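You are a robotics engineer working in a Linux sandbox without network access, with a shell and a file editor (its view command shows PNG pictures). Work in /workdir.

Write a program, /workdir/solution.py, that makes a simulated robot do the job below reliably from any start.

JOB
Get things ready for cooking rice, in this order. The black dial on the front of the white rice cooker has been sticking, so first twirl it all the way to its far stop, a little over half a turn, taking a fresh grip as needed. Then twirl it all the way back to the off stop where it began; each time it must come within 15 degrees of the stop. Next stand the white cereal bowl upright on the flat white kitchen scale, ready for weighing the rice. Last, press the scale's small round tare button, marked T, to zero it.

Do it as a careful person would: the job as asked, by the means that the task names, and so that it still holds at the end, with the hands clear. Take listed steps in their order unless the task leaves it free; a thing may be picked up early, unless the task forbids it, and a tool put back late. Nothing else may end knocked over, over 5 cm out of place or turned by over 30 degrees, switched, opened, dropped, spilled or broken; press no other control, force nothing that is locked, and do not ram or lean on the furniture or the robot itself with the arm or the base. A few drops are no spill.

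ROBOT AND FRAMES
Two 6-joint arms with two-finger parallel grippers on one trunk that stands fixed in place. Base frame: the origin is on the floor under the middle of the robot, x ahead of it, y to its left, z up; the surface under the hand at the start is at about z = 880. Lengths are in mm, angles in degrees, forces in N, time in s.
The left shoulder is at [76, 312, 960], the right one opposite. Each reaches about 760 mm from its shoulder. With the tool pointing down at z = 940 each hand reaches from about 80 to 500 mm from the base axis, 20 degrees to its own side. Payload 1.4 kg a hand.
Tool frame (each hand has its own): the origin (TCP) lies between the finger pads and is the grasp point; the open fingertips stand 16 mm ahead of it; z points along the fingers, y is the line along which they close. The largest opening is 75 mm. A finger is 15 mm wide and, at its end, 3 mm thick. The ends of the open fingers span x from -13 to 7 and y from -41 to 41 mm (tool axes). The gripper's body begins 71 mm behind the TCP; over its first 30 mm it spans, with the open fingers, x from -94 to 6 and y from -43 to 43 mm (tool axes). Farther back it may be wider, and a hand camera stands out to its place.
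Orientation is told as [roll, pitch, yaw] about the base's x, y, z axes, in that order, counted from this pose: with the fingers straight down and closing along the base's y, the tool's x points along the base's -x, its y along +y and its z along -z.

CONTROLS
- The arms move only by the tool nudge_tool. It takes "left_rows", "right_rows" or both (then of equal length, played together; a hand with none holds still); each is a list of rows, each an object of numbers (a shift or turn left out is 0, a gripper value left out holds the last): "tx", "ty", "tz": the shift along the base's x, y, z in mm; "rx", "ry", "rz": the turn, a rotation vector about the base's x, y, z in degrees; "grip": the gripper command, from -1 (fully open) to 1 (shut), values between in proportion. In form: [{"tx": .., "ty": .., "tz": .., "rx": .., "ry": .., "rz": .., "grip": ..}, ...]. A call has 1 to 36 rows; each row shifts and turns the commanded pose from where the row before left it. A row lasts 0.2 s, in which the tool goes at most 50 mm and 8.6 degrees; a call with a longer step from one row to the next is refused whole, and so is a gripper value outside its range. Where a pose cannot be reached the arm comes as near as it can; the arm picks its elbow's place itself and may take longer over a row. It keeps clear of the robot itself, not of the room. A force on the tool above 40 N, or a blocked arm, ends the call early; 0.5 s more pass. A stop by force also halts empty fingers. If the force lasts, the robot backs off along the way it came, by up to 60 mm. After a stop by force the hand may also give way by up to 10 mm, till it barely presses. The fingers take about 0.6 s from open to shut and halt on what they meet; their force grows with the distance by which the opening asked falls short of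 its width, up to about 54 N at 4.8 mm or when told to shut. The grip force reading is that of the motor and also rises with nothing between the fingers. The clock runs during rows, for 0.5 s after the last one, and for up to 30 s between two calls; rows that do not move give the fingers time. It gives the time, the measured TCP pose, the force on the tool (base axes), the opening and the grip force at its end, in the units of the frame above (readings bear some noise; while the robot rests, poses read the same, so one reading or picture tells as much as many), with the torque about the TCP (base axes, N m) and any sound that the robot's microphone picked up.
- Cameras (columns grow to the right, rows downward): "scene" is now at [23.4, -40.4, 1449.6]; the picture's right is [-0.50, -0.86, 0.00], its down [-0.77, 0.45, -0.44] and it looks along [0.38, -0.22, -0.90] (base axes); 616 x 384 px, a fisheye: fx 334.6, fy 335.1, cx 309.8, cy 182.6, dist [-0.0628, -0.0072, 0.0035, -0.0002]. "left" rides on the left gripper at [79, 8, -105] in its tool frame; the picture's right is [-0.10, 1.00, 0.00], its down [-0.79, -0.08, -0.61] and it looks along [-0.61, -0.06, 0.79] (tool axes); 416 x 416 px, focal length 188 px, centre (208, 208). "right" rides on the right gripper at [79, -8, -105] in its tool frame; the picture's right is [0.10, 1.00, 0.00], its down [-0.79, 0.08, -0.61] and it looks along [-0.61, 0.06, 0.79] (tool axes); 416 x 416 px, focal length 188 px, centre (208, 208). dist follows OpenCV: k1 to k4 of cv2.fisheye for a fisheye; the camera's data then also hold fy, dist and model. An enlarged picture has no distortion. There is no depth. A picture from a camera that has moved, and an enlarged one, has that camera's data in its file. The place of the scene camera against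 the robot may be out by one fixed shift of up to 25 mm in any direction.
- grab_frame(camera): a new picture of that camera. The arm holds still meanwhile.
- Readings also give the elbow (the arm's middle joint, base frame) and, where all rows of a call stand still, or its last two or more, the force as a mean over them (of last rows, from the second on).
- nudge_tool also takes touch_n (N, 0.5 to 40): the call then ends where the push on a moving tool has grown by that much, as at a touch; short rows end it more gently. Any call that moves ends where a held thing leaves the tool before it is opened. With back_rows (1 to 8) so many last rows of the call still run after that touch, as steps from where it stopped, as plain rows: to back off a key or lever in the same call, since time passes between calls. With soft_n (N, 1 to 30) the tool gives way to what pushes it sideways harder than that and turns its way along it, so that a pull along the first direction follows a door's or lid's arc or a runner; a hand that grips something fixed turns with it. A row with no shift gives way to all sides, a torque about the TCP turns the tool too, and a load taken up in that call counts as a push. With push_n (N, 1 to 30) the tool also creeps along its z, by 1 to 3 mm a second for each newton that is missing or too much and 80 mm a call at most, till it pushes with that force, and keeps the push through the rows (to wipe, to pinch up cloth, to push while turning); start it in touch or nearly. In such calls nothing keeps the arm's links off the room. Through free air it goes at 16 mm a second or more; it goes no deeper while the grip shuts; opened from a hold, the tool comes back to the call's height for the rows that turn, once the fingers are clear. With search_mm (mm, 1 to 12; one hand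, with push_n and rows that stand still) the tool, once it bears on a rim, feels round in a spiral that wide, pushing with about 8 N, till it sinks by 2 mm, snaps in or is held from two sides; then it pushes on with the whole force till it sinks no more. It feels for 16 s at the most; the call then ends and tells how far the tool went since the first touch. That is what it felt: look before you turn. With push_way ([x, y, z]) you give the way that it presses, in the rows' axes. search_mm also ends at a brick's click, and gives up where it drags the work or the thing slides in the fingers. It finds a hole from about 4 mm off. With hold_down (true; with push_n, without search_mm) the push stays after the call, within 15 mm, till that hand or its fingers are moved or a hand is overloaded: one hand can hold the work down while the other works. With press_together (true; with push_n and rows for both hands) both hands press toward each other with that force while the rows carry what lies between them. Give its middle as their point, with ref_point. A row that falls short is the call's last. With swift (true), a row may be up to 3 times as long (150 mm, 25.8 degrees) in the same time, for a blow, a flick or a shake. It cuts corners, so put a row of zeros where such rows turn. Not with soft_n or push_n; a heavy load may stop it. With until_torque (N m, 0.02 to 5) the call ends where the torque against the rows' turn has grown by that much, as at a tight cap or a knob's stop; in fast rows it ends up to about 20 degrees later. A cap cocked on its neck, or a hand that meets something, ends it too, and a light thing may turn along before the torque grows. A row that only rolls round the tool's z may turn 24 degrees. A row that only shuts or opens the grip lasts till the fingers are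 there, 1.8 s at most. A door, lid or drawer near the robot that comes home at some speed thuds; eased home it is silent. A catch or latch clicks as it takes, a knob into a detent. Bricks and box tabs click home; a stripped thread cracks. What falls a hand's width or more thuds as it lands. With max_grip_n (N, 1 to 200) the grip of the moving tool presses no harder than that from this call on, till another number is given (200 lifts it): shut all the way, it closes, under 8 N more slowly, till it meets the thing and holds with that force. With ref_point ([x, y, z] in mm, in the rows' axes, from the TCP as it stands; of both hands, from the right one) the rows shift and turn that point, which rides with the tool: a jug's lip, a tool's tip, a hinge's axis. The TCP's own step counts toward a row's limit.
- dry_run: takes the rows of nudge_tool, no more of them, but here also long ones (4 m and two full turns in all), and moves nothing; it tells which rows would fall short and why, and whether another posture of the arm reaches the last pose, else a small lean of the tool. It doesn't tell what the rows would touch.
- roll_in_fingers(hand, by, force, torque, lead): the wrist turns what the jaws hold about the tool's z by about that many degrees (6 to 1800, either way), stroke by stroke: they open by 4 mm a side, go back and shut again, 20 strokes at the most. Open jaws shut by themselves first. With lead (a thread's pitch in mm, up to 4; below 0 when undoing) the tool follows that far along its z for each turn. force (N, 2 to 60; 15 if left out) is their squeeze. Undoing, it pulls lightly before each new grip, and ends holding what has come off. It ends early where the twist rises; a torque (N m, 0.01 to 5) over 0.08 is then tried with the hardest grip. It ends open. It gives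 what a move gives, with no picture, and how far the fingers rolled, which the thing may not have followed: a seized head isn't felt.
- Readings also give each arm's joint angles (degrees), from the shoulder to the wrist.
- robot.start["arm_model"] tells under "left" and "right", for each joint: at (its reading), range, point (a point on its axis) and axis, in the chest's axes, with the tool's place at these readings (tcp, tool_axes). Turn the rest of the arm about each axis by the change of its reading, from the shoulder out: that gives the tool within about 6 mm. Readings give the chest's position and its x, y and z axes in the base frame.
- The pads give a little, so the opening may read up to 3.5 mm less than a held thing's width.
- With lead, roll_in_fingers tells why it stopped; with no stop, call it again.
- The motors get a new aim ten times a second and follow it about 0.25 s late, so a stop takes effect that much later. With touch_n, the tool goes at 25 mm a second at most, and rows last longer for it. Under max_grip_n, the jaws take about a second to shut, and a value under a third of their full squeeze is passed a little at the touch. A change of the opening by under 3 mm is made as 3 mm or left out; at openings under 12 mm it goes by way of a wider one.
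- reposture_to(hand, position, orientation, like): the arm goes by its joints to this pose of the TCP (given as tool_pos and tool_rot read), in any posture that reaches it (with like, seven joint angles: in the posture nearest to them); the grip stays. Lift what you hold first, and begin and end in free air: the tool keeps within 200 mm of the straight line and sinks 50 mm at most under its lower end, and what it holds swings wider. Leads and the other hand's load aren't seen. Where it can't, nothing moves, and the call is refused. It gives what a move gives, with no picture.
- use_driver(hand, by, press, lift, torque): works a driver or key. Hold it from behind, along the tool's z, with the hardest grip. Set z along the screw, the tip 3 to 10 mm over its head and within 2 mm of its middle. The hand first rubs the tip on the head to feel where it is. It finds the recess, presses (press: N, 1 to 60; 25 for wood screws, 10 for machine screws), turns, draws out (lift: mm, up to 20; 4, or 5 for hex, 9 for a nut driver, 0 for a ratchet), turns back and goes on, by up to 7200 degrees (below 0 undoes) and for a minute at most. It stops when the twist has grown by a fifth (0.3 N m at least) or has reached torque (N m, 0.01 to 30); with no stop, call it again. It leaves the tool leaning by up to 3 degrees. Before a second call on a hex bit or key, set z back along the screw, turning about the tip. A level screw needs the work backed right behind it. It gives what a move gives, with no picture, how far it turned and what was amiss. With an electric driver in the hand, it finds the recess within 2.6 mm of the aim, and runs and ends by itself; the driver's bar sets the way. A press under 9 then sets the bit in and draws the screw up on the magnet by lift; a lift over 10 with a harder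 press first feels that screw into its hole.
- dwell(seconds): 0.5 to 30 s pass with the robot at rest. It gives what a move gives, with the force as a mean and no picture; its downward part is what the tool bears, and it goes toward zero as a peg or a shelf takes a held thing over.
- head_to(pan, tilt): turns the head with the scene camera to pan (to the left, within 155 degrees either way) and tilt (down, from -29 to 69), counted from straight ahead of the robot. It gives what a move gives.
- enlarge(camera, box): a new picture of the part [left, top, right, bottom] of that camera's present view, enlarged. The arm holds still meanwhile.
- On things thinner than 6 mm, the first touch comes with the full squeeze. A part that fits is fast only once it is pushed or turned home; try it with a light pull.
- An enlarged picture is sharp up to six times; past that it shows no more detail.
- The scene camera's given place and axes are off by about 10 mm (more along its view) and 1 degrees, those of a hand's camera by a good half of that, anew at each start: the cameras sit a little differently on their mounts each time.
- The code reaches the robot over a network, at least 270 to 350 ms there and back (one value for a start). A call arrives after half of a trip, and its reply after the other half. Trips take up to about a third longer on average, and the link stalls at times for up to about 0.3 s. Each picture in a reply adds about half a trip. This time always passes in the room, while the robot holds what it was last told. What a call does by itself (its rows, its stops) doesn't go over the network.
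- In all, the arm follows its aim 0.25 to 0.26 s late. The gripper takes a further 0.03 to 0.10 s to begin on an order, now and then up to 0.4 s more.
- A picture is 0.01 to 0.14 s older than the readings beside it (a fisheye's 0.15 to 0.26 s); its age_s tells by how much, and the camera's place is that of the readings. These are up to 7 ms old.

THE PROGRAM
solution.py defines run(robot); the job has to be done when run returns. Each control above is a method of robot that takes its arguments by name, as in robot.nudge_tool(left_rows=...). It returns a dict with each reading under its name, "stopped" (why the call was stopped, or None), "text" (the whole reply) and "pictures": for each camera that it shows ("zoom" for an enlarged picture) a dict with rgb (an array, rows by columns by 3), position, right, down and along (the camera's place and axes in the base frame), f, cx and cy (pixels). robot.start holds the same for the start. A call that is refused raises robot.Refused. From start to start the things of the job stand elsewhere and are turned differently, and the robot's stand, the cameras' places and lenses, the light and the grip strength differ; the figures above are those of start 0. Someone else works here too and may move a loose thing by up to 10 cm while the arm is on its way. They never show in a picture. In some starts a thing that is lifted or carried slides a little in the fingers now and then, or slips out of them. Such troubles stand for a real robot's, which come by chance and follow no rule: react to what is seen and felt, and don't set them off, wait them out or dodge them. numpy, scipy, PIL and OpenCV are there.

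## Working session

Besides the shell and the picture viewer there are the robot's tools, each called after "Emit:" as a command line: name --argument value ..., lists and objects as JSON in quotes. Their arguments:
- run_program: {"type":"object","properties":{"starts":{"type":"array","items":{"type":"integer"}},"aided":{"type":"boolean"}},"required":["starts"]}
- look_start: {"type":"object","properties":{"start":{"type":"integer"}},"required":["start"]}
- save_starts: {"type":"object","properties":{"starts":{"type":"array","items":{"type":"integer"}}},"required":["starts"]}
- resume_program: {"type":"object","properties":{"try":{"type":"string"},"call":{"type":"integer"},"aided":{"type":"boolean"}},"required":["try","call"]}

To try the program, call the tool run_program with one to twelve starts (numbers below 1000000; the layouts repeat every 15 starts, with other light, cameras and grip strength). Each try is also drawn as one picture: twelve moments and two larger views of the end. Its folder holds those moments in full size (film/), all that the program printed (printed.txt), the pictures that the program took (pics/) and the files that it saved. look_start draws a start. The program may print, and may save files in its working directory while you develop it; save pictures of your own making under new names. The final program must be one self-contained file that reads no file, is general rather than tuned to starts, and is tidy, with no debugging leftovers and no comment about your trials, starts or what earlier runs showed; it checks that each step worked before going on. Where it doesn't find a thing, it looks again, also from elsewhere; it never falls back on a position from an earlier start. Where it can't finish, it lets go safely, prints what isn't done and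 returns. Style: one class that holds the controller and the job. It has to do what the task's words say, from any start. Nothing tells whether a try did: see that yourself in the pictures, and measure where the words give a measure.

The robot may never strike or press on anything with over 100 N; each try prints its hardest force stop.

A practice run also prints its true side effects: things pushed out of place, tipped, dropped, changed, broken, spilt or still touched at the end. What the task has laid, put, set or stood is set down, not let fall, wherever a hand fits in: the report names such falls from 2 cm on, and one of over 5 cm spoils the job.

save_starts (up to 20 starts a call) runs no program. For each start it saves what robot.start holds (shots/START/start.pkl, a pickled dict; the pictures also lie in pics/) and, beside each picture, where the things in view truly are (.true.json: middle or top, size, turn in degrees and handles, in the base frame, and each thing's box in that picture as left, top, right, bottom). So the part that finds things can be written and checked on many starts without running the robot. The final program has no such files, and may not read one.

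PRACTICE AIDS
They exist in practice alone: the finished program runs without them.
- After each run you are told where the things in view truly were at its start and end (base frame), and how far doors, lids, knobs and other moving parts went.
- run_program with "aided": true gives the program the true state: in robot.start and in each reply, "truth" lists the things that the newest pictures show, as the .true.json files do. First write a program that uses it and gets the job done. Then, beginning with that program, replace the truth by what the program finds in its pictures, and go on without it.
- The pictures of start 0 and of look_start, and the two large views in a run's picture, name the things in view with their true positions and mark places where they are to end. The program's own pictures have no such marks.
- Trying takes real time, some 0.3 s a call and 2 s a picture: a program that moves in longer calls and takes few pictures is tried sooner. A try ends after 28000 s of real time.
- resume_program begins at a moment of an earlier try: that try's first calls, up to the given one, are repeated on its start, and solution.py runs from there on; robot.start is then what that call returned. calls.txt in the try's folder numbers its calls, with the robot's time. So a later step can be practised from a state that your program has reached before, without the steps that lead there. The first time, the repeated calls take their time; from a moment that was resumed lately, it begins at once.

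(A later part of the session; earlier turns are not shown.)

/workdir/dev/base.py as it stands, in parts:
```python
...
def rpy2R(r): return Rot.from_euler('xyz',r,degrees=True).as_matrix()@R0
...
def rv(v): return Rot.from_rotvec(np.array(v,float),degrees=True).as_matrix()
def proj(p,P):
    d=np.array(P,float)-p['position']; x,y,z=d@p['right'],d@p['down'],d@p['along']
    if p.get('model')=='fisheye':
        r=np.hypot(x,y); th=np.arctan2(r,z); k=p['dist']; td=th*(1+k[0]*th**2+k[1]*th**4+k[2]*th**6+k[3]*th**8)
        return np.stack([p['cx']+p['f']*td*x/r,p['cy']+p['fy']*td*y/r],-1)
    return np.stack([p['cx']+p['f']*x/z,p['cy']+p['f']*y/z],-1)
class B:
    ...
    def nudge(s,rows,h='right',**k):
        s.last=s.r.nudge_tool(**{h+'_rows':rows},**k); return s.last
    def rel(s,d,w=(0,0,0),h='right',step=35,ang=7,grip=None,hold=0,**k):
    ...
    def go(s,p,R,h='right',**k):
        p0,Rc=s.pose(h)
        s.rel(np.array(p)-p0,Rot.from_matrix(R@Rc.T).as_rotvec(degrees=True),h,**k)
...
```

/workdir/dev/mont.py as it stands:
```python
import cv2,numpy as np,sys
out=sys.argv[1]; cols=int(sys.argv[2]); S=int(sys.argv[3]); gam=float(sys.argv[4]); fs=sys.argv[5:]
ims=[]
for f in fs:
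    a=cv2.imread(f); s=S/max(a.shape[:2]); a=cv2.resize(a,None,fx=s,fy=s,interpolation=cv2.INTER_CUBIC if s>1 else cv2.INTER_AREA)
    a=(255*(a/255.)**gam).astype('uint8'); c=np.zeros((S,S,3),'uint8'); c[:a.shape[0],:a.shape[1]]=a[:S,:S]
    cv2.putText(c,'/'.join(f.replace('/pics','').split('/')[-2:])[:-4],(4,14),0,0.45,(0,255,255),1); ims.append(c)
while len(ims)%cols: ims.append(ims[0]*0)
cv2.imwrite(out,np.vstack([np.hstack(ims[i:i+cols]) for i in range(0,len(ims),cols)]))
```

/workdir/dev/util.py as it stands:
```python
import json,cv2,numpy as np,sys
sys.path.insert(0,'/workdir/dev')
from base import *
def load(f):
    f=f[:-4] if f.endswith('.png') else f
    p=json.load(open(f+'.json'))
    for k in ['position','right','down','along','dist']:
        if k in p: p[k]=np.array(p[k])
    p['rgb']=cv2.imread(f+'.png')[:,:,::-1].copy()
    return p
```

```bash
cd /workdir; cd runs/007_start0/pics; python3 /workdir/dev/mont.py /tmp/a.png 4 440 0.6 004_right.png 005_zoom.png 012_right.png 014_zoom.png 015_zoom.png 058_zoom.png 059_zoom.png 061_zoom.png 062_zoom.png 065_zoom.png 066_zoom.png 013_scene.png
```

```text
(no output)
```

View /tmp/a.png

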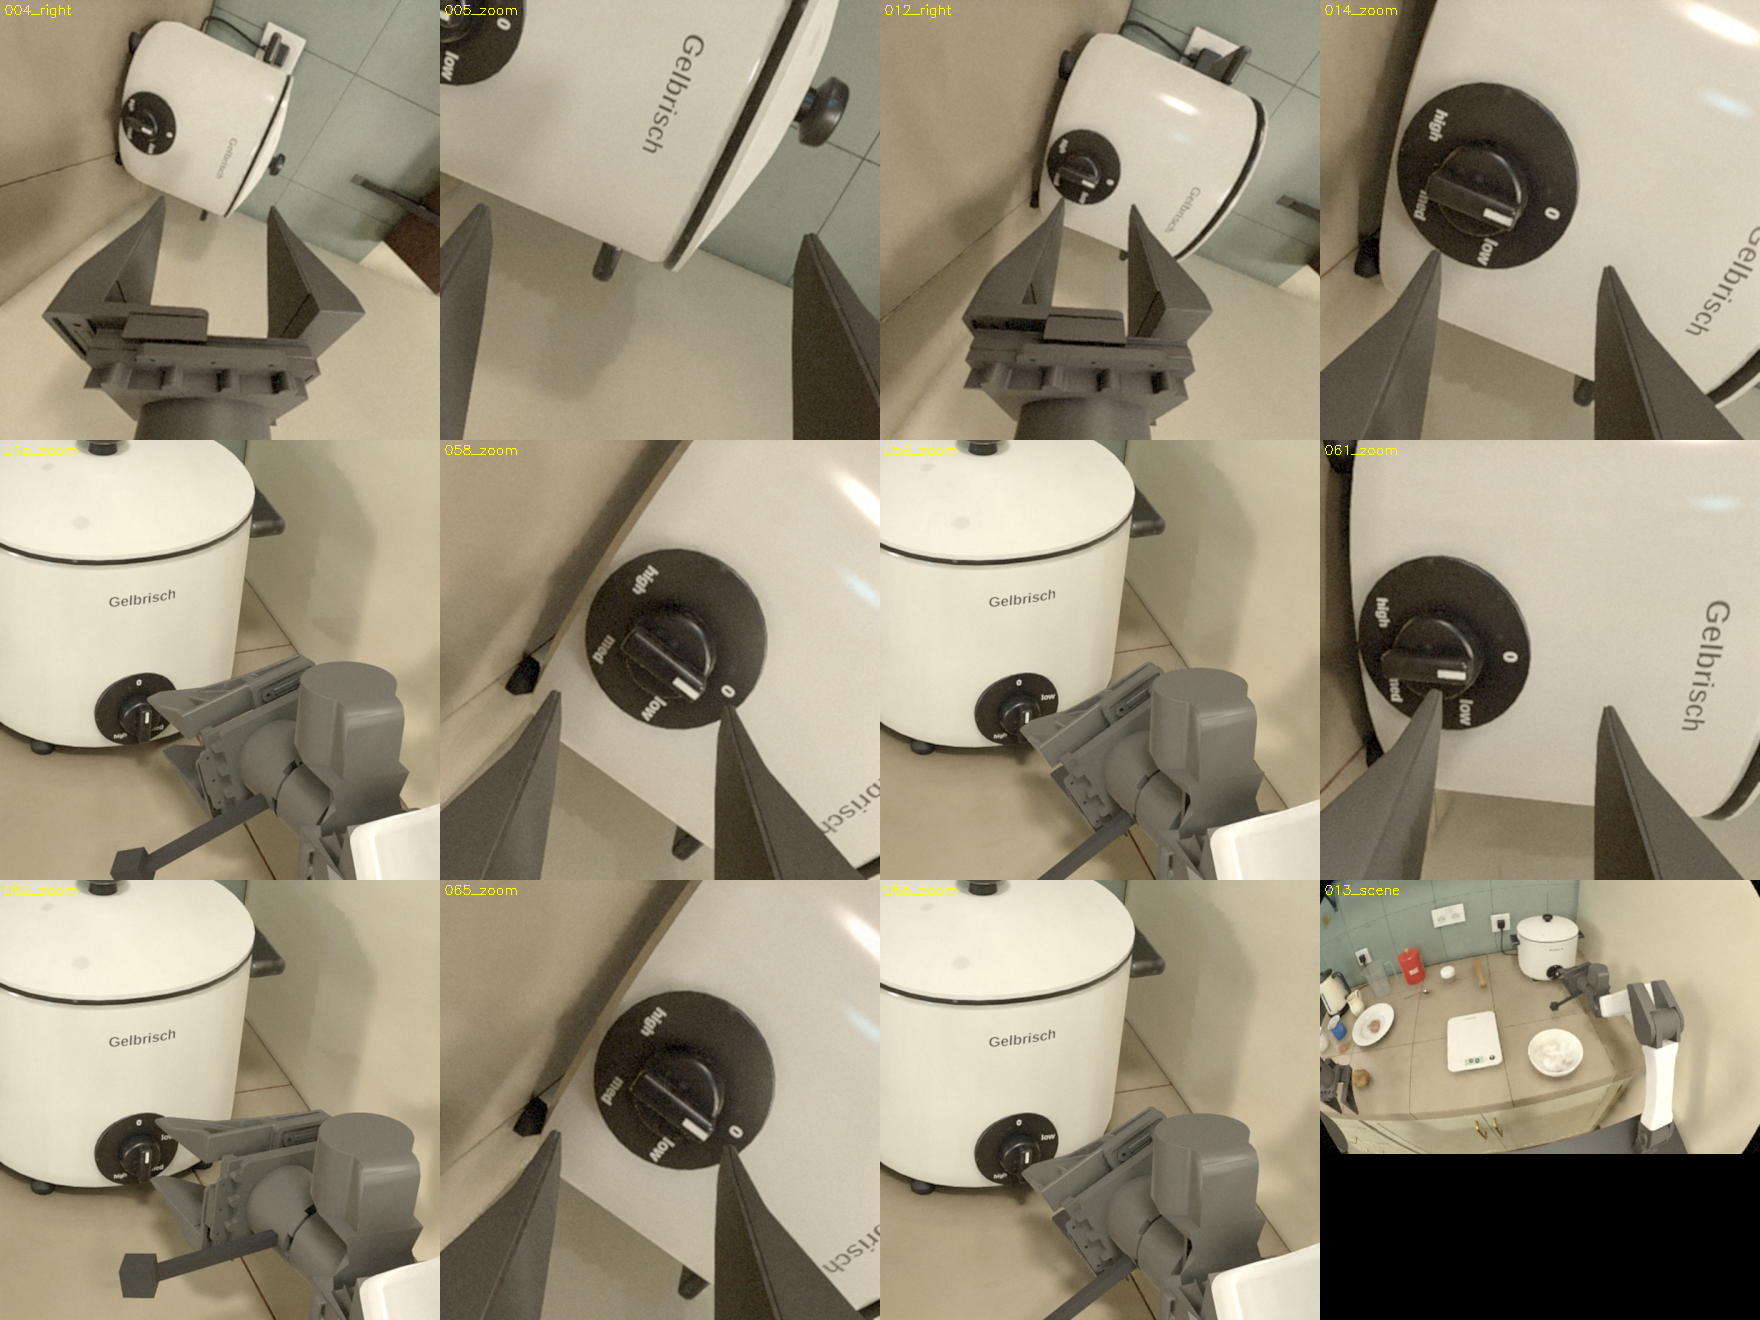

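```bash
cd /workdir; cat > dev/arm.py <<'EOF'
class Kin:
    def __init__(s,start,h='right'):
        M=start['arm_model'][h]; s.I=I=[0,1,3,4,5,6]; c=np.array(start['chest position'])
        s.AX=np.array(M['axis'])[I]; s.AX/=np.linalg.norm(s.AX,axis=1)[:,None]; s.PT=np.array(M['point'])[I]+c; s.Q0=np.array(M['at'])[I]; s.RG=np.array(M['range'])[I]
        s.T0=np.array(M['tcp'])+c; s.A0=Rot.from_matrix(np.array(M['tool_axes']).T).as_matrix()
    def fk(s,q):
        R=np.eye(3); t=np.zeros(3); ax=[];pt=[]
        for a,p,d in zip(s.AX,s.PT,q-s.Q0):
            ax.append(R@a); pt.append(R@p+t)
            r=cv2.Rodrigues(a*np.radians(d))[0]
            t=R@(p-r@p)+t; R=R@r
        return R@s.T0+t,R@s.A0,np.array(ax),np.array(pt)
    def ik(s,p,R,q):
        q=np.array(q,float)
        for i in range(80):
            P,A,ax,pt=s.fk(q); e=np.r_[p-P,200*cv2.Rodrigues(R@A.T)[0].ravel()]
            if np.linalg.norm(e)<.05: return q
            J=np.vstack([np.cross(ax,P-pt).T,200*ax.T])
            d=np.degrees(np.linalg.solve(J.T@J+25*np.eye(6),J.T@e)); q=np.clip(q+d*min(1,25/np.abs(d).max()),s.RG[:,0],s.RG[:,1]); q[2]=max(q[2],17)
        return None
EOF
cat > dev/p1.py <<'EOF'
def run(robot):
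    b=B(robot); K=Kin(robot.start)
    Rf=rpy2R([0,-90,0]); D=np.array([755,-250,932.])
    def pose(ph,back,up=0):
        R=rv([ph,0,0])@rv([0,0,-12])@rv([0,10,0])@Rf
        return D-[back,0,-up]-16*R[:,2],R
    qm=lambda: np.array(b.last['right_joint angles'])[K.I]
    st=dict(q=K.Q0.copy()); log=[]
    def goq(q,step=4,hold=0):
        n=max(1,int(np.ceil(np.abs(q-st['q']).max()/step))); rows=[]; p,R=K.fk(st['q'])[:2]
        for i in range(1,n+1):
            p2,R2=K.fk(st['q']+(q-st['q'])*i/n)[:2]
            rows.append(dict(zip(['tx','ty','tz','rx','ry','rz'],map(float,np.r_[p2-p,Rot.from_matrix(R2@R.T).as_rotvec(degrees=True)])))); p,R=p2,R2
        b.nudge(rows+[{}]*hold); st['q']=q.copy()
        P,A=K.fk(qm())[:2]
        log.append(dict(qc=q.copy(),qm=qm(),F=b.last['right_ft_force'],M=b.last['right_moment'],t=b.last['time_s'],fkerr=np.r_[b.pose()[0]-P,Rot.from_matrix(b.pose()[1]@A.T).as_rotvec(degrees=True)]))
    q=K.ik(*pose(70,90,120),[0,30,90,-20,90,70]); goq(q)
    def look(): log[-1]['pic']=robot.enlarge(camera='right',box=[60,40,300,280])['pictures']['zoom']
    for off in [0,1,2,3,4,3.5,3,2.5,2,1.5,1,0.5,0,-1,-2,-1.5,-1,-.5,0,.5,1,1.5,2,2,2,-2,2]:
        goq(q+off*np.array([1,-1,1,-1,1,1])); look()
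    pickle.dump(log,open('log.pkl','wb'))
EOF
cat dev/base.py dev/arm.py dev/p1.py > solution.py
```

```text
(no output)
```

Emit:
run_program --starts '[0,11,5]'

```text
start 0: the program ran to its end; ended at 45 s after 55 calls; force stops 0; side effects: none; picture: runs/008_start0/film.png
truly, at the start (base frame, mm): rice cooker heat dial middle [743.0, -250.0, 932.0], turned to 210.0 degrees (shut 210.0, open 0.0); cereal bowl middle [394.0, -143.0, 914.0], turned 67.0 degrees; kitchen scale pan top [548.0, 90.0, 898.0], turned -90.0 degrees; kitchen scale tare button middle [444.0, 35.0, 899.0], slid to -0.0 (shut 0.0, open 2.0); potato middle [430.0, 530.0, 906.0], turned -90.0 degrees; peeled garlic clove middle [430.0, 649.0, 885.0], turned -90.0 degrees; tomato middle [429.0, 749.0, 906.0]; rice cooker lid middle [873.0, -250.0, 1095.0], turned -90.0 degrees; rice cooker middle [873.0, -250.0, 975.0], turned -90.0 degrees; kitchen scale middle [530.0, 90.0, 889.0], turned -90.0 degrees
truly, at the end (base frame, mm): rice cooker heat dial middle [743.0, -250.0, 932.0], turned to 210.0 degrees (shut 210.0, open 0.0); cereal bowl middle [394.0, -143.0, 914.0], turned 67.0 degrees; kitchen scale pan top [548.0, 90.0, 898.0], turned -90.0 degrees; kitchen scale tare button middle [444.0, 35.0, 899.0], slid to -0.0 (shut 0.0, open 2.0); potato middle [430.0, 530.0, 906.0], turned -90.0 degrees; rice cooker lid middle [873.0, -250.0, 1095.0], turned -90.0 degrees; rice cooker middle [873.0, -250.0, 975.0], turned -90.0 degrees; peeled garlic clove middle [430.0, 649.0, 885.0], turned -90.0 degrees; tomato middle [429.0, 749.0, 906.0]; kitchen scale middle [530.0, 90.0, 889.0], turned -90.0 degrees; rice cooker cord middle [1006.0, -148.0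, 909.0]; wooden pestle middle [881.0, 44.0, 898.0], turned -82.0 degrees; rice cooker plug middle [1038.0, -80.0, 1040.0], turned -90.0 degrees
truly, parts that move: rice cooker heat dial turns from 210 (shut) to 0 (open) degrees: 210 at the start, 210 to 210 on the way, 210 at the end; kitchen scale tare button slides from 0 (shut) to 2 (open) mm: -0 at the start, -0 to -0 on the way, -0 at the end

start 11: the program ran to its end; ended at 45 s after 55 calls; force stops 0; side effects: none; picture: runs/008_start11/film.png
truly, at the start (base frame, mm): rice cooker heat dial middle [743.0, -250.0, 932.0], turned to 210.0 degrees (shut 210.0, open 0.0); cereal bowl middle [430.0, -256.0, 914.0], turned 63.0 degrees; kitchen scale pan top [548.0, 90.0, 898.0], turned -90.0 degrees; kitchen scale tare button middle [444.0, 35.0, 899.0], slid to -0.0 (shut 0.0, open 2.0); potato middle [430.0, 530.0, 906.0], turned -90.0 degrees; kitchen scale middle [530.0, 90.0, 889.0], turned -90.0 degrees; rice cooker lid middle [873.0, -250.0, 1095.0], turned -90.0 degrees; rice cooker middle [873.0, -250.0, 975.0], turned -90.0 degrees; peeled garlic clove middle [430.0, 649.0, 885.0], turned -90.0 degrees
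truly, at the end (base frame, mm): rice cooker heat dial middle [743.0, -250.0, 932.0], turned to 210.0 degrees (shut 210.0, open 0.0); cereal bowl middle [430.0, -256.0, 914.0], turned 63.0 degrees; kitchen scale pan top [548.0, 90.0, 898.0], turned -90.0 degrees; kitchen scale tare button middle [444.0, 35.0, 899.0], slid to -0.0 (shut 0.0, open 2.0); rice cooker lid middle [873.0, -250.0, 1095.0], turned -90.0 degrees; rice cooker middle [873.0, -250.0, 975.0], turned -90.0 degrees; potato middle [430.0, 530.0, 906.0], turned -90.0 degrees; kitchen scale middle [530.0, 90.0, 889.0], turned -90.0 degrees; rice cooker cord middle [1006.0, -148.0, 909.0]; peeled garlic clove middle [430.0, 649.0, 885.0], turned -90.0 degrees; wooden pestle middle [881.0, 44.0, 898.0], turned -82.0 degrees; rice cooker plug middle [1038.0, -80.0, 1040.0], turned -90.0 degrees
truly, parts that move: rice cooker heat dial turns from 210 (shut) to 0 (open) degrees: 210 at the start, 210 to 210 on the way, 210 at the end; kitchen scale tare button slides from 0 (shut) to 2 (open) mm: -0 at the start, -0 to -0 on the way, -0 at the end

start 5: the program ran to its end; ended at 49 s after 55 calls; force stops 0; side effects: none; picture: runs/008_start5/film.png
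truly, at the start (base frame, mm): rice cooker heat dial middle [743.0, -250.0, 932.0], turned to 210.0 degrees (shut 210.0, open 0.0); cereal bowl middle [435.0, -111.0, 914.0], turned -30.0 degrees; kitchen scale pan top [548.0, 90.0, 898.0], turned -90.0 degrees; kitchen scale tare button middle [444.0, 35.0, 899.0], slid to -0.0 (shut 0.0, open 2.0); potato middle [430.0, 530.0, 906.0], turned -90.0 degrees; peeled garlic clove middle [430.0, 649.0, 885.0], turned -90.0 degrees; tomato middle [429.0, 749.0, 906.0]; rice cooker lid middle [873.0, -250.0, 1095.0], turned -90.0 degrees; rice cooker middle [873.0, -250.0, 975.0], turned -90.0 degrees; kitchen scale middle [530.0, 90.0, 889.0], turned -90.0 degrees
truly, at the end (base frame, mm): rice cooker heat dial middle [743.0, -250.0, 932.0], turned to 210.0 degrees (shut 210.0, open 0.0); cereal bowl middle [435.0, -111.0, 914.0], turned -30.0 degrees; kitchen scale pan top [548.0, 90.0, 898.0], turned -90.0 degrees; kitchen scale tare button middle [444.0, 35.0, 899.0], slid to -0.0 (shut 0.0, open 2.0); rice cooker lid middle [873.0, -250.0, 1095.0], turned -90.0 degrees; potato middle [430.0, 530.0, 906.0], turned -90.0 degrees; rice cooker middle [873.0, -250.0, 975.0], turned -90.0 degrees; peeled garlic clove middle [430.0, 649.0, 885.0], turned -90.0 degrees; tomato middle [429.0, 749.0, 906.0]; kitchen scale middle [530.0, 90.0, 889.0], turned -90.0 degrees; rice cooker cord middle [1006.0, -148.0, 909.0]; wooden pestle middle [881.0, 44.0, 898.0], turned -82.0 degrees; rice cooker plug middle [1038.0, -80.0, 1040.0], turned -90.0 degrees
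truly, parts that move: rice cooker heat dial turns from 210 (shut) to 0 (open) degrees: 210 at the start, 210 to 210 on the way, 210 at the end; kitchen scale tare button slides from 0 (shut) to 2 (open) mm: -0 at the start, -0 to -0 on the way, -0 at the end
```

```bash
cd /workdir; python3 -c "
import pickle,glob,numpy as np
np.set_printoptions(precision=1,suppress=True,linewidth=200,sign=' ')
for f in sorted(glob.glob('runs/*/log.pkl')):
    L=pickle.load(open(f,'rb')); print(f,L[0]['fkerr'],L[-1]['fkerr'])
    for l in L: print('%.1f'%(l['qc']-L[0]['qc'])[0],l['qm']-l['qc'],np.array(l['F']))
"
```

```text
runs/008_start0/log.pkl [-0.1  0.3 -0.   0.   0.  -0.1] [-0.1  0.6  0.5 -0.   0.   0.1]
0.0 [ 0.2 -0.7 -0.6  0.6  0.4 -0.6] [-0.1  0.1  2.5]
0.0 [ 0.2 -0.7 -0.6  0.6  0.4 -0.6] [ 1.   0.4  1.6]
1.0 [-0.5  0.2 -0.3  0.3 -0.5 -0.4] [ 4.3  0.2  1.1]
2.0 [-0.1  0.7 -0.4  0.7 -0.1 -0.3] [ 3.  -1.2 -0.4]
3.0 [-0.1  0.6 -0.4  0.8 -0.2 -0.4] [ 8.4 -0.4  0.8]
4.0 [-0.2  0.3 -0.1  0.3 -0.6 -0.5] [ 6.   0.1  0.4]
3.5 [ 0.2 -0.2  0.4 -0.1 -0.   0. ] [-0.8  0.2 -1.7]
3.0 [ 0.2 -0.6  0.6 -0.4  0.1  0.3] [-4.6 -0.1 -1.4]
2.5 [ 0.2 -0.7  0.5  0.1  0.3  0.4] [-4.3  0.3 -1.2]
2.0 [ 0.1 -0.7  0.4  0.   0.1  0.1] [-4.9  0.2 -1.2]
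1.5 [ 0.3 -0.7  0.3  0.3  0.4  0.3] [-8.3  0.6 -1.9]
1.0 [ 0.3 -0.6  0.5 -0.2  0.1  0.5] [-8.4  0.9 -1. ]
0.5 [ 0.3 -0.7  0.8 -0.6  0.4  0.2] [-4.9 -0.2 -0.7]
0.0 [ 0.2 -0.6  0.6 -0.6 -0.   0.6] [-3.1  2.3  0.6]
-1.0 [ 0.2 -0.8  0.7 -0.5  0.1  0.2] [-2.2  0.7  0.8]
-2.0 [ 0.1 -0.8  1.  -0.6  0.1  0.3] [-6.   0.5 -2.7]
-1.5 [-0.1 -0.3  0.5 -0.1 -0.3 -0.1] [-5.6  0.4 -0.9]
-1.0 [-0.2  0.2  0.   0.2 -0.4 -0.3] [-2.5 -0.2 -0.7]
-0.5 [-0.   0.6 -0.2  0.  -0.  -0.2] [ 8.  -0.3 -0.4]
0.0 [-0.1  0.8 -0.6  0.4 -0.3 -0.3] [ 5.  -1.2  1.3]
0.5 [-0.1  0.7 -0.6  0.7 -0.1 -0.3] [ 5.2 -0.4  0.8]
1.0 [-0.3  0.8 -0.4  0.3 -0.4 -0.7] [ 1.1 -1.4 -0.6]
1.5 [-0.1  0.9 -0.8  0.7 -0.2 -0.4] [ 3.9 -0.4  0.5]
2.0 [-0.   0.7 -0.8  0.9 -0.1 -0.2] [ 6.  -0.6  1.1]
2.0 [-0.   0.6 -0.7  0.9 -0.  -0.1] [ 4.5 -0.4 -0.8]
2.0 [-0.   0.6 -0.7  0.9 -0.  -0.1] [ 5.  -0.6  0.4]
-2.0 [ 0.5 -1.   0.5 -0.2  0.7  0.4] [-3.7  0.   1.5]
2.0 [ 0.1  0.2  0.1  0.7 -0.2 -0.3] [ 7.8 -0.1  1.1]
runs/008_start11/log.pkl [-0.2  0.3  0.7 -0.  -0.1  0. ] [-0.2  0.2  0.  -0.1  0.   0.1]
0.0 [-0.  -0.6 -0.7  1.2  0.1 -0.2] [ 0.7  1.6  3. ]
0.0 [-0.  -0.6 -0.7  1.2  0.1 -0.3] [ 1.   0.7  2.2]
1.0 [-0.4  0.3 -0.4  0.4 -0.5 -0.4] [ 6.3  0.   0.6]
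2.0 [-0.4  1.1 -0.8  1.  -0.5 -0.2] [ 4.5 -0.2 -1.3]
3.0 [-0.3  0.6 -0.1  0.3 -0.3 -0.4] [ 6.9  0.   1.5]
4.0 [-0.3  0.6 -0.3  0.5 -0.2 -0.2] [ 5.  -0.8 -0.9]
3.5 [-0.1  0.2  0.3 -0.1  0.   0.2] [ 0.8 -0.6 -0.4]
3.0 [-0.  -0.3  0.4 -0.1  0.3  0.3] [-3.7  0.  -1.7]
2.5 [-0.  -0.6  0.2 -0.1  0.1  0.3] [-5.6  0.5 -0.3]
2.0 [-0.  -0.5  0.2 -0.1 -0.1  0.3] [-1.2  0.5  1. ]
1.5 [-0.  -0.8  0.5 -0.1  0.2  0.4] [-4.6  0.  -1.3]
1.0 [ 0.1 -0.7  0.8 -0.6  0.1  0.1] [-6.   0.4 -3.2]
0.5 [ 0.2 -0.7  0.7 -0.4  0.5  0.2] [-4.8  0.9 -0.9]
0.0 [ 0.1 -0.5  0.6 -0.3  0.2  0.1] [-5.9  0.4 -1.5]
-1.0 [-0.  -0.6  0.9 -0.7  0.   0.3] [-5.6  0.7 -0.5]
-2.0 [-0.  -0.8  0.6 -0.2 -0.1  0.3] [-5.2  0.6 -1.3]
-1.5 [-0.2 -0.3  0.1  0.2 -0.2 -0.1] [-0.8 -0.6  0.6]
-1.0 [-0.3  0.2 -0.2  0.1 -0.6 -0.1] [-1.4 -0.4  0.6]
-0.5 [-0.3  0.6 -0.3  0.2 -0.3 -0.3] [ 8.2 -1.3  0.7]
0.0 [-0.4  1.  -0.5  0.6 -0.6 -0.4] [ 4.2 -0.8 -0.4]
0.5 [-0.1  0.8 -0.2  0.3 -0.2 -0.2] [ 6.2 -0.6  0.5]
1.0 [-0.2  1.  -0.6  0.4 -0.5 -0.3] [ 5.  -0.8 -0.4]
1.5 [-0.1  0.9 -0.7  0.8 -0.3 -0.3] [ 4.7  0.   1. ]
2.0 [-0.4  1.2 -1.   0.7 -0.7 -0.4] [ 5.7 -0.7 -1.2]
2.0 [-0.4  1.2 -0.9  0.7 -0.7 -0.4] [ 4.6 -0.2 -0.9]
2.0 [-0.4  1.2 -0.9  0.7 -0.7 -0.4] [ 4.9 -0.4 -0.1]
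-2.0 [ 0.3 -1.3  0.7 -0.3  0.6  0.5] [-0.5  1.8  1.1]
2.0 [-0.1  0.5 -0.2  1.1 -0.2 -0.3] [ 6.6 -0.6  0.9]
runs/008_start5/log.pkl [ 0.   0.3  0.2 -0.   0.  -0. ] [ 0.1 -0.4 -0.4  0.1  0.  -0. ]
0.0 [ 0.2 -0.4 -0.4  0.4  0.1 -0.6] [-5.5 -0.5  0.8]
0.0 [ 0.2 -0.5 -0.4  0.4  0.1 -0.6] [-1.6 -0.8  1.8]
1.0 [-0.2  0.5 -0.3  0.4  0.  -0.4] [ 4.1 -0.6  0.5]
2.0 [ 0.   0.9 -0.3  0.3 -0.1 -0.5] [ 7.6 -0.7  0.4]
3.0 [-0.1  0.9 -0.3  0.   0.  -0.3] [ 3.3 -0.6 -2. ]
4.0 [-0.3  0.7 -0.1  0.  -0.5 -0.5] [ 6.3 -1.2 -0.6]
3.5 [ 0.   0.2  0.3  0.1 -0.1  0. ] [-1.3  0.5 -1.8]
3.0 [ 0.2 -0.2  0.8 -0.4  0.2  0.3] [-2.4  0.4 -0.9]
2.5 [ 0.2 -0.7  0.8 -0.3  0.3  0.5] [-6.1  0.2  0.3]
2.0 [ 0.1 -0.7  0.8 -0.6  0.1  0.1] [-5.2  0.6 -0.5]
1.5 [ 0.3 -0.5  0.8 -0.8  0.3  0.5] [-5.4  0.4  0.3]
1.0 [ 0.1 -0.4  0.3 -0.3  0.   0.3] [-5.   0.5 -1.3]
0.5 [ 0.3 -0.6  0.4 -0.1  0.5  0.3] [-0.3  1.  -0.1]
0.0 [ 0.1 -0.4  0.1  0.   0.1  0. ] [-3.2  0.2  0.2]
-1.0 [ 0.1 -0.5  0.5 -0.4  0.1  0.1] [-9.2  1.5 -1.5]
-2.0 [ 0.2 -0.8  0.9 -0.6  0.5  0.5] [-4.7 -0.2  0.5]
-1.5 [-0.2 -0.3  0.2  0.1 -0.2  0.1] [-4.4 -0.5 -0.9]
-1.0 [-0.4  0.2 -0.3  0.6 -0.4 -0.1] [ 1.7 -0.7  1.3]
-0.5 [-0.4  0.6 -0.5  0.7 -0.5 -0.4] [ 4.1 -0.6  0. ]
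0.0 [-0.3  0.9 -0.4  0.3 -0.3 -0.4] [ 9.2 -1.2 -0.1]
0.5 [-0.4  0.6 -0.3  0.2 -0.5 -0.5] [ 8.6 -1.9  1.3]
1.0 [-0.3  0.6 -0.4  0.6 -0.2 -0.2] [ 2.8 -0.5  0.2]
1.5 [-0.3  0.8 -0.5  0.4 -0.4 -0.4] [ 4.9 -1.   0.3]
2.0 [-0.4  1.  -0.5  0.3 -0.6 -0.6] [ 4.  -0.3 -0.7]
2.0 [-0.4  1.  -0.4  0.3 -0.6 -0.6] [ 4.8 -0.1 -0.7]
2.0 [-0.4  1.  -0.4  0.3 -0.6 -0.6] [ 4.  -0.4  0. ]
-2.0 [ 0.1 -1.1  1.  -0.6  0.3  0.2] [-0.4  1.9  0.2]
2.0 [-0.1  1.2 -0.1  0.2  0.  -0.4] [ 8.4  0.2  0.7]
```

```bash
cd /workdir; cat > dev/vis.py <<'EOF'
from scipy.optimize import least_squares
from scipy.ndimage import map_coordinates
def unit(v): v=np.asarray(v,float); return v/np.linalg.norm(v,axis=-1,keepdims=True)
def grey(p,s=1.0): return cv2.GaussianBlur(p['rgb'].astype('float32').mean(2),(0,0),s)
def sample(img,uv): return map_coordinates(img,[uv[...,1]-.5,uv[...,0]-.5],order=1,cval=np.nan)
def ring(frame,r,deg,h=0):
    a=np.radians(deg); return np.stack([np.cos(a)*r,np.sin(a)*r,h+0*a*r],-1)@frame.T
FACE=np.array([[0,0,1.],[0,-1,0],[1,0,0]]).T   # x: up, y: clockwise quarter, z: into the cooker
def search(p,C,frame,rin,rout,deg):
    g=grey(p,.8)
    i=sample(g,proj(p,C[:,None]+ring(frame,rin,deg))); o=sample(g,proj(p,C[:,None]+ring(frame,rout,deg)))
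    s=np.nan_to_num((o-i)/(o+i+10)).mean(1); k=s.argmax(); return C[k],s[k]
def fit_plate(p,C,frame,R=35.,mask=None):
    g=grey(p,1.0); deg=np.arange(-150,151,3.); x=np.zeros(5)
    def model(x): return C+x[:3],rv(frame[:,:2]@x[3:])@frame
    for w in (6,3,2):
        c,F=model(x); t=np.linspace(-w,w,41)
        uv=proj(p,c+ring(F,R+t[None],deg[:,None])); v=sample(g,uv); v=np.nan_to_num(v)
        d=np.gradient(v,axis=1); k=d[:,2:-2].argmax(1)+2; n=np.arange(len(k))
        ok=(v[:,-1]>1.8*v[:,0]+10)
        E=uv[n,k][ok]; N=unit(uv[:,-1]-uv[:,0])[ok]
        ray=unit((E[:,0]-p['cx'])[:,None]*p['right']+(E[:,1]-p['cy'])[:,None]*p['down']+p['f']*p['along'])
        def res(x):
            c,F=model(x); s=((c-p['position'])@F[:,2])/(ray@F[:,2]); P=p['position']+ray*s[:,None]
            return np.r_[np.linalg.norm(P-c,axis=1)-R,x[3:]*.02]
        o=least_squares(res,x,loss='soft_l1',f_scale=.2); x=o.x
    return (*model(x),ok.sum(),np.median(np.abs(o.fun)),x)
EOF
cat > dev/t1.py <<'EOF'
import sys,glob; sys.path.insert(0,'/workdir/dev')
from util import *
exec(open('dev/arm.py').read()); exec(open('dev/vis.py').read())
np.set_printoptions(precision=1,suppress=True,linewidth=200,sign=' ')
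for st in (0,11,5):
    L=pickle.load(open(f'runs/008_start{st}/log.pkl','rb')); K=Kin(pickle.load(open(f'shots/{st}/start.pkl','rb')))
    tau=[];e=[]
    for l in L:
        P,A,ax,pt=K.fk(l['qm']); J=np.vstack([np.cross(ax,P-pt).T/1000,ax.T]); tau.append(J.T@np.r_[l['F'],l['M']]); e.append(np.radians(l['qc']-l['qm']))
    tau=np.array(tau);e=np.array(e); print('kp',[round(np.polyfit(e[:,j],tau[:,j],1)[0],1) for j in range(6)],'sd tau',tau.std(0)*100)
    for l in L[1::2]:
        p=l['pic']; G=np.stack(np.meshgrid(np.arange(-15,16,5),np.arange(-40,41,2),np.arange(-40,41,2)),-1).reshape(-1,3)+[755.,-250,932]
        c,s=search(p,G,FACE,31,39,np.arange(-140,141,10.))
        c2,F,n,r,x=fit_plate(p,c,FACE)
        print(st,'%.1f'%(l['qc']-L[0]['qc'])[0],round(s,2),c2-[755,-250,932],x[3:],n,round(r,2))
EOF
python3 dev/t1.py
```

```text
kp [np.float64(-87.3), np.float64(-27.0), np.float64(-87.1), np.float64(40.4), np.float64(28.4), np.float64(0.6)] sd tau [  58.7   58.9  109.2   50.    32.2    6.5]
0 0.0 0.71 [ -1.2  -8.7 -21.8] [-0.3 -1.8] 97 0.21
0 2.0 0.72 [ -0.6  -5.4 -21. ] [-0.6 -1.8] 97 0.16
0 4.0 0.72 [  0.2  -7.  -20.8] [-1.1 -1.9] 97 0.22
0 3.0 0.72 [ -0.  -10.2 -21. ] [-1.  -1.9] 97 0.23
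0 2.0 0.72 [ -0.3  -9.5 -21.8] [-1.  -1.8] 97 0.2
0 1.0 0.72 [ -0.4  -8.6 -21.4] [-0.7 -1.6] 97 0.18
0 0.0 0.73 [ -0.5  -8.3 -22.1] [-0.6 -2. ] 97 0.17
0 -2.0 0.72 [ -0.7  -6.4 -22.9] [ 0.1 -2.3] 99 0.14
0 -1.0 0.72 [ -1.   -4.2 -22.3] [ 0.1 -2.2] 99 0.18
0 0.0 0.73 [ -1.1  -4.  -21.6] [-0.2 -1.6] 98 0.2
0 1.0 0.73 [ -0.9  -4.6 -21.4] [-0.4 -1.7] 97 0.17
0 2.0 0.72 [ -0.7  -5.6 -21. ] [-0.7 -1.9] 98 0.18
0 2.0 0.72 [ -0.8  -5.6 -20.9] [-0.7 -1.8] 97 0.18
0 2.0 0.72 [ -0.4  -5.9 -20.9] [-0.7 -1.5] 97 0.21
kp [np.float64(-135.2), np.float64(-32.0), np.float64(-70.6), np.float64(37.3), np.float64(36.4), np.float64(3.7)] sd tau [  58.1   68.2  101.8   47.    31.5    7.1]
11 0.0 0.77 [-8.6 13.1 11.8] [-2.8  1.1] 101 0.15
11 2.0 0.78 [-8.9 16.3 12.2] [-3.2  1.4] 101 0.15
11 4.0 0.79 [-9.5 19.  11.1] [-3.2  1.4] 101 0.2
11 3.0 0.77 [-8.9 15.8 11. ] [-3.5  1.4] 101 0.2
11 2.0 0.78 [-8.7 14.9 10.8] [-3.3  1.1] 101 0.18
11 1.0 0.77 [-8.9 14.  11.3] [-3.2  1.3] 101 0.15
11 0.0 0.77 [-8.5 12.8 11.7] [-2.7  1.1] 101 0.13
11 -2.0 0.79 [-8.1 10.5 12.1] [-2.2  0.8] 101 0.1
11 -1.0 0.78 [-8.1 14.1 12.4] [-2.2  0.6] 101 0.11
11 0.0 0.78 [-8.6 14.2 12.5] [-2.5  1. ] 101 0.14
11 1.0 0.76 [-8.8 15.6 12.1] [-3.   1.1] 101 0.11
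11 2.0 0.78 [-8.9 16.6 11.7] [-3.3  1. ] 101 0.19
11 2.0 0.77 [-8.8 16.4 11.5] [-2.8  1. ] 101 0.13
11 2.0 0.76 [-8.7 15.2 11.6] [-3.2  1.1] 101 0.18
kp [np.float64(-106.3), np.float64(-40.6), np.float64(-66.9), np.float64(38.5), np.float64(40.3), np.float64(0.3)] sd tau [ 64.6  65.5  91.4  43.6  33.5   4.9]
5 0.0 0.76 [-1.9  2.5 -5.9] [-2.1 -0.9] 100 0.12
5 2.0 0.75 [-2.4  6.  -4.8] [-2.4 -0.6] 99 0.15
5 4.0 0.76 [-2.9  6.2 -4.7] [-2.8 -0.4] 100 0.19
5 3.0 0.78 [-2.4  2.5 -5. ] [-2.8 -0.6] 99 0.2
5 2.0 0.77 [-2.4  2.6 -5.5] [-2.9 -0.6] 100 0.18
5 1.0 0.76 [-2.3  2.3 -5.4] [-2.5 -0.6] 100 0.18
5 0.0 0.76 [-2.2  2.5 -5.4] [-2.4 -0.6] 100 0.12
5 -2.0 0.76 [-1.2  2.  -6.4] [-1.9 -1.3] 100 0.1
5 -1.0 0.76 [-1.8  5.7 -5.7] [-1.3 -0.6] 100 0.15
5 0.0 0.75 [-1.9  6.1 -5.1] [-1.8 -0.6] 100 0.19
5 1.0 0.75 [-2.1  5.6 -5.2] [-1.8 -1. ] 99 0.12
5 2.0 0.77 [-2.3  6.4 -4.8] [-2.4 -0.5] 98 0.18
5 2.0 0.77 [-2.7  6.5 -4.7] [-2.5 -0.1] 100 0.18
5 2.0 0.75 [-2.2  5.7 -4.7] [-2.6 -0.4] 98 0.15
```

```bash
cd /workdir; cat > dev/p1.py <<'EOF'
def run(robot):
    b=B(robot); K=Kin(robot.start)
    Rf=rpy2R([0,-90,0]); D=np.array([755,-250,932.])
    R=rv([70,0,0])@rv([0,0,-8])@rv([0,15,0])@Rf
    p,R0_=b.pose(); b.rel([0,0,max(0,1040-p[2])])
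    b.go(D+[-130,0,110],R,step=30,ang=6); log=[]
    for g in (-1,-.15,1):
        b.nudge([dict(grip=g)])
        log.append(dict(pic=robot.enlarge(camera='right',box=[138,150,278,290])['pictures']['zoom'],pose=b.pose(),gap=b.last['right_finger_gap']))
    pickle.dump(log,open('tips.pkl','wb'))
EOF
cat dev/base.py dev/arm.py dev/p1.py > solution.py
```

```text
(no output)
```

Emit:
run_program --starts '[0,1,2,3,8,9]' --aided true

```text
start 0: the program ran to its end; ended at 9 s after 8 calls; force stops 0; side effects: none; picture: runs/009_start0/film.png
truly, at the start (base frame, mm): rice cooker heat dial middle [743.0, -250.0, 932.0], turned to 210.0 degrees (shut 210.0, open 0.0); cereal bowl middle [394.0, -143.0, 914.0], turned 67.0 degrees; kitchen scale pan top [548.0, 90.0, 898.0], turned -90.0 degrees; kitchen scale tare button middle [444.0, 35.0, 899.0], slid to -0.0 (shut 0.0, open 2.0); potato middle [430.0, 530.0, 906.0], turned -90.0 degrees; peeled garlic clove middle [430.0, 649.0, 885.0], turned -90.0 degrees; tomato middle [429.0, 749.0, 906.0]; rice cooker lid middle [873.0, -250.0, 1095.0], turned -90.0 degrees; rice cooker middle [873.0, -250.0, 975.0], turned -90.0 degrees; kitchen scale middle [530.0, 90.0, 889.0], turned -90.0 degrees
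truly, at the end (base frame, mm): rice cooker heat dial middle [743.0, -250.0, 932.0], turned to 210.0 degrees (shut 210.0, open 0.0); cereal bowl middle [394.0, -143.0, 914.0], turned 67.0 degrees; kitchen scale pan top [548.0, 90.0, 898.0], turned -90.0 degrees; kitchen scale tare button middle [444.0, 35.0, 899.0], slid to -0.0 (shut 0.0, open 2.0); potato middle [430.0, 530.0, 906.0], turned -90.0 degrees; rice cooker lid middle [873.0, -250.0, 1095.0], turned -90.0 degrees; rice cooker middle [873.0, -250.0, 975.0], turned -90.0 degrees; peeled garlic clove middle [430.0, 649.0, 885.0], turned -90.0 degrees; tomato middle [429.0, 749.0, 906.0]; kitchen scale middle [530.0, 90.0, 889.0], turned -90.0 degrees; rice cooker cord middle [1006.0, -148.0, 909.0]; wooden pestle middle [881.0, 44.0, 898.0], turned -82.0 degrees
truly, parts that move: rice cooker heat dial turns from 210 (shut) to 0 (open) degrees: 210 at the start, 210 to 210 on the way, 210 at the end; kitchen scale tare button slides from 0 (shut) to 2 (open) mm: -0 at the start, -0 to -0 on the way, -0 at the end

start 1: the program ran to its end; ended at 10 s after 8 calls; force stops 0; side effects: none; picture: runs/009_start1/film.png
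truly, at the start (base frame, mm): rice cooker heat dial middle [743.0, -250.0, 932.0], turned to 210.0 degrees (shut 210.0, open 0.0); cereal bowl middle [524.0, -192.0, 914.0], turned -132.0 degrees; kitchen scale pan top [548.0, 90.0, 898.0], turned -90.0 degrees; kitchen scale tare button middle [444.0, 35.0, 899.0], slid to -0.0 (shut 0.0, open 2.0); potato middle [430.0, 530.0, 906.0], turned -90.0 degrees; kitchen scale middle [530.0, 90.0, 889.0], turned -90.0 degrees; rice cooker lid middle [873.0, -250.0, 1095.0], turned -90.0 degrees; rice cooker middle [873.0, -250.0, 975.0], turned -90.0 degrees
truly, at the end (base frame, mm): rice cooker heat dial middle [743.0, -250.0, 932.0], turned to 210.0 degrees (shut 210.0, open 0.0); cereal bowl middle [524.0, -192.0, 914.0], turned -132.0 degrees; kitchen scale pan top [548.0, 90.0, 898.0], turned -90.0 degrees; kitchen scale tare button middle [444.0, 35.0, 899.0], slid to -0.0 (shut 0.0, open 2.0); rice cooker lid middle [873.0, -250.0, 1095.0], turned -90.0 degrees; rice cooker middle [873.0, -250.0, 975.0], turned -90.0 degrees; potato middle [430.0, 530.0, 906.0], turned -90.0 degrees; kitchen scale middle [530.0, 90.0, 889.0], turned -90.0 degrees; rice cooker cord middle [1006.0, -148.0, 909.0]; wooden pestle middle [881.0, 44.0, 898.0], turned -82.0 degrees; rice cooker plug middle [1038.0, -80.0, 1040.0], turned -90.0 degrees
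truly, parts that move: rice cooker heat dial turns from 210 (shut) to 0 (open) degrees: 210 at the start, 210 to 210 on the way, 210 at the end; kitchen scale tare button slides from 0 (shut) to 2 (open) mm: -0 at the start, -0 to -0 on the way, -0 at the end

start 2: the program ran to its end; ended at 10 s after 8 calls; force stops 0; side effects: none; picture: runs/009_start2/film.png
truly, at the start (base frame, mm): rice cooker heat dial middle [743.0, -250.0, 932.0], turned to 210.0 degrees (shut 210.0, open 0.0); cereal bowl middle [510.0, -214.0, 914.0], turned 34.0 degrees; kitchen scale pan top [548.0, 90.0, 898.0], turned -90.0 degrees; kitchen scale tare button middle [444.0, 35.0, 899.0], slid to -0.0 (shut 0.0, open 2.0); potato middle [430.0, 530.0, 906.0], turned -90.0 degrees; peeled garlic clove middle [430.0, 649.0, 885.0], turned -90.0 degrees; tomato middle [429.0, 749.0, 906.0]; rice cooker lid middle [873.0, -250.0, 1095.0], turned -90.0 degrees; rice cooker middle [873.0, -250.0, 975.0], turned -90.0 degrees; kitchen scale middle [530.0, 90.0, 889.0], turned -90.0 degrees
truly, at the end (base frame, mm): rice cooker heat dial middle [743.0, -250.0, 932.0], turned to 210.0 degrees (shut 210.0, open 0.0); cereal bowl middle [510.0, -214.0, 914.0], turned 34.0 degrees; kitchen scale pan top [548.0, 90.0, 898.0], turned -90.0 degrees; kitchen scale tare button middle [444.0, 35.0, 899.0], slid to -0.0 (shut 0.0, open 2.0); potato middle [430.0, 530.0, 906.0], turned -90.0 degrees; rice cooker lid middle [873.0, -250.0, 1095.0], turned -90.0 degrees; rice cooker middle [873.0, -250.0, 975.0], turned -90.0 degrees; peeled garlic clove middle [430.0, 649.0, 885.0], turned -90.0 degrees; tomato middle [429.0, 749.0, 906.0]; kitchen scale middle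 [530.0, 90.0, 889.0], turned -90.0 degrees; rice cooker cord middle [1006.0, -148.0, 909.0]; wooden pestle middle [881.0, 44.0, 898.0], turned -82.0 degrees; rice cooker plug middle [1038.0, -80.0, 1040.0], turned -90.0 degrees
truly, parts that move: rice cooker heat dial turns from 210 (shut) to 0 (open) degrees: 210 at the start, 210 to 210 on the way, 210 at the end; kitchen scale tare button slides from 0 (shut) to 2 (open) mm: -0 at the start, -0 to -0 on the way, -0 at the end

start 3: the program ran to its end; ended at 10 s after 8 calls; force stops 0; side effects: none; picture: runs/009_start3/film.png
truly, at the start (base frame, mm): rice cooker heat dial middle [743.0, -250.0, 932.0], turned to 210.0 degrees (shut 210.0, open 0.0); cereal bowl middle [548.0, -93.0, 914.0], turned -98.0 degrees; kitchen scale pan top [548.0, 90.0, 898.0], turned -90.0 degrees; kitchen scale tare button middle [444.0, 35.0, 899.0], slid to -0.0 (shut 0.0, open 2.0); potato middle [430.0, 530.0, 906.0], turned -90.0 degrees; kitchen scale middle [530.0, 90.0, 889.0], turned -90.0 degrees; rice cooker lid middle [873.0, -250.0, 1095.0], turned -90.0 degrees; rice cooker middle [873.0, -250.0, 975.0], turned -90.0 degrees; peeled garlic clove middle [430.0, 649.0, 885.0], turned -90.0 degrees
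truly, at the end (base frame, mm): rice cooker heat dial middle [743.0, -250.0, 932.0], turned to 210.0 degrees (shut 210.0, open 0.0); cereal bowl middle [548.0, -93.0, 914.0], turned -98.0 degrees; kitchen scale pan top [548.0, 90.0, 898.0], turned -90.0 degrees; kitchen scale tare button middle [444.0, 35.0, 899.0], slid to -0.0 (shut 0.0, open 2.0); rice cooker lid middle [873.0, -250.0, 1095.0], turned -90.0 degrees; rice cooker middle [873.0, -250.0, 975.0], turned -90.0 degrees; potato middle [430.0, 530.0, 906.0], turned -90.0 degrees; kitchen scale middle [530.0, 90.0, 889.0], turned -90.0 degrees; peeled garlic clove middle [430.0, 649.0, 885.0], turned -90.0 degrees; rice cooker cord middle [1006.0, -148.0, 909.0]; wooden pestle middle [881.0, 44.0, 898.0], turned -82.0 degrees; rice cooker plug middle [1038.0, -80.0, 1040.0], turned -90.0 degrees
truly, parts that move: rice cooker heat dial turns from 210 (shut) to 0 (open) degrees: 210 at the start, 210 to 210 on the way, 210 at the end; kitchen scale tare button slides from 0 (shut) to 2 (open) mm: -0 at the start, -0 to -0 on the way, -0 at the end

start 8: the program ran to its end; ended at 10 s after 8 calls; force stops 0; side effects: none; picture: runs/009_start8/film.png
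truly, at the start (base frame, mm): rice cooker heat dial middle [793.0, -300.0, 932.0], turned to 210.0 degrees (shut 210.0, open 0.0); cereal bowl middle [453.0, -285.0, 914.0], turned 104.0 degrees; kitchen scale pan top [598.0, 40.0, 898.0], turned -90.0 degrees; kitchen scale tare button middle [494.0, -15.0, 899.0], slid to -0.0 (shut 0.0, open 2.0); potato middle [480.0, 480.0, 906.0], turned -90.0 degrees; peeled garlic clove middle [480.0, 599.0, 885.0], turned -90.0 degrees; kitchen scale middle [580.0, 40.0, 889.0], turned -90.0 degrees; rice cooker lid middle [923.0, -300.0, 1095.0], turned -90.0 degrees; rice cooker middle [923.0, -300.0, 975.0], turned -90.0 degrees
truly, at the end (base frame, mm): rice cooker heat dial middle [793.0, -300.0, 932.0], turned to 210.0 degrees (shut 210.0, open 0.0); cereal bowl middle [453.0, -285.0, 914.0], turned 104.0 degrees; kitchen scale pan top [598.0, 40.0, 898.0], turned -90.0 degrees; kitchen scale tare button middle [494.0, -15.0, 899.0], slid to -0.0 (shut 0.0, open 2.0); potato middle [480.0, 480.0, 906.0], turned -90.0 degrees; rice cooker lid middle [923.0, -300.0, 1095.0], turned -90.0 degrees; rice cooker middle [923.0, -300.0, 975.0], turned -90.0 degrees; kitchen scale middle [580.0, 40.0, 889.0], turned -90.0 degrees; peeled garlic clove middle [480.0, 599.0, 885.0], turned -90.0 degrees; wooden pestle middle [931.0, -6.0, 898.0], turned -82.0 degrees
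truly, parts that move: rice cooker heat dial turns from 210 (shut) to 0 (open) degrees: 210 at the start, 210 to 210 on the way, 210 at the end; kitchen scale tare button slides from 0 (shut) to 2 (open) mm: -0 at the start, -0 to -0 on the way, -0 at the end

start 9: the program ran to its end; ended at 12 s after 8 calls; force stops 0; side effects: none; picture: runs/009_start9/film.png
truly, at the start (base frame, mm): rice cooker heat dial middle [793.0, -250.0, 932.0], turned to 210.0 degrees (shut 210.0, open 0.0); cereal bowl middle [479.0, -177.0, 914.0], turned 110.0 degrees; kitchen scale pan top [598.0, 90.0, 898.0], turned -90.0 degrees; kitchen scale tare button middle [494.0, 35.0, 899.0], slid to -0.0 (shut 0.0, open 2.0); potato middle [480.0, 530.0, 906.0], turned -90.0 degrees; kitchen scale middle [580.0, 90.0, 889.0], turned -90.0 degrees; pot cupboard left door middle [378.0, 356.0, 457.0], turned to 0.0 degrees (shut 0.0, open 105.0)
truly, at the end (base frame, mm): rice cooker heat dial middle [793.0, -250.0, 932.0], turned to 210.0 degrees (shut 210.0, open 0.0); cereal bowl middle [479.0, -177.0, 914.0], turned 110.0 degrees; kitchen scale pan top [598.0, 90.0, 898.0], turned -90.0 degrees; kitchen scale tare button middle [494.0, 35.0, 899.0], slid to -0.0 (shut 0.0, open 2.0); potato middle [480.0, 530.0, 906.0], turned -90.0 degrees; rice cooker lid middle [923.0, -250.0, 1095.0], turned -90.0 degrees; rice cooker middle [923.0, -250.0, 975.0], turned -90.0 degrees; kitchen scale middle [580.0, 90.0, 889.0], turned -90.0 degrees; pot cupboard left door middle [378.0, 356.0, 457.0], turned to 0.0 degrees (shut 0.0, open 105.0)
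truly, parts that move: rice cooker heat dial turns from 210 (shut) to 0 (open) degrees: 210 at the start, 210 to 210 on the way, 210 at the end; kitchen scale tare button slides from 0 (shut) to 2 (open) mm: -0 at the start, -0 to -0 on the way, -0 at the end; pot cupboard left door turns from 0 (shut) to 105 (open) degrees: 0 at the start, 0 to 0 on the way, 0 at the end
```

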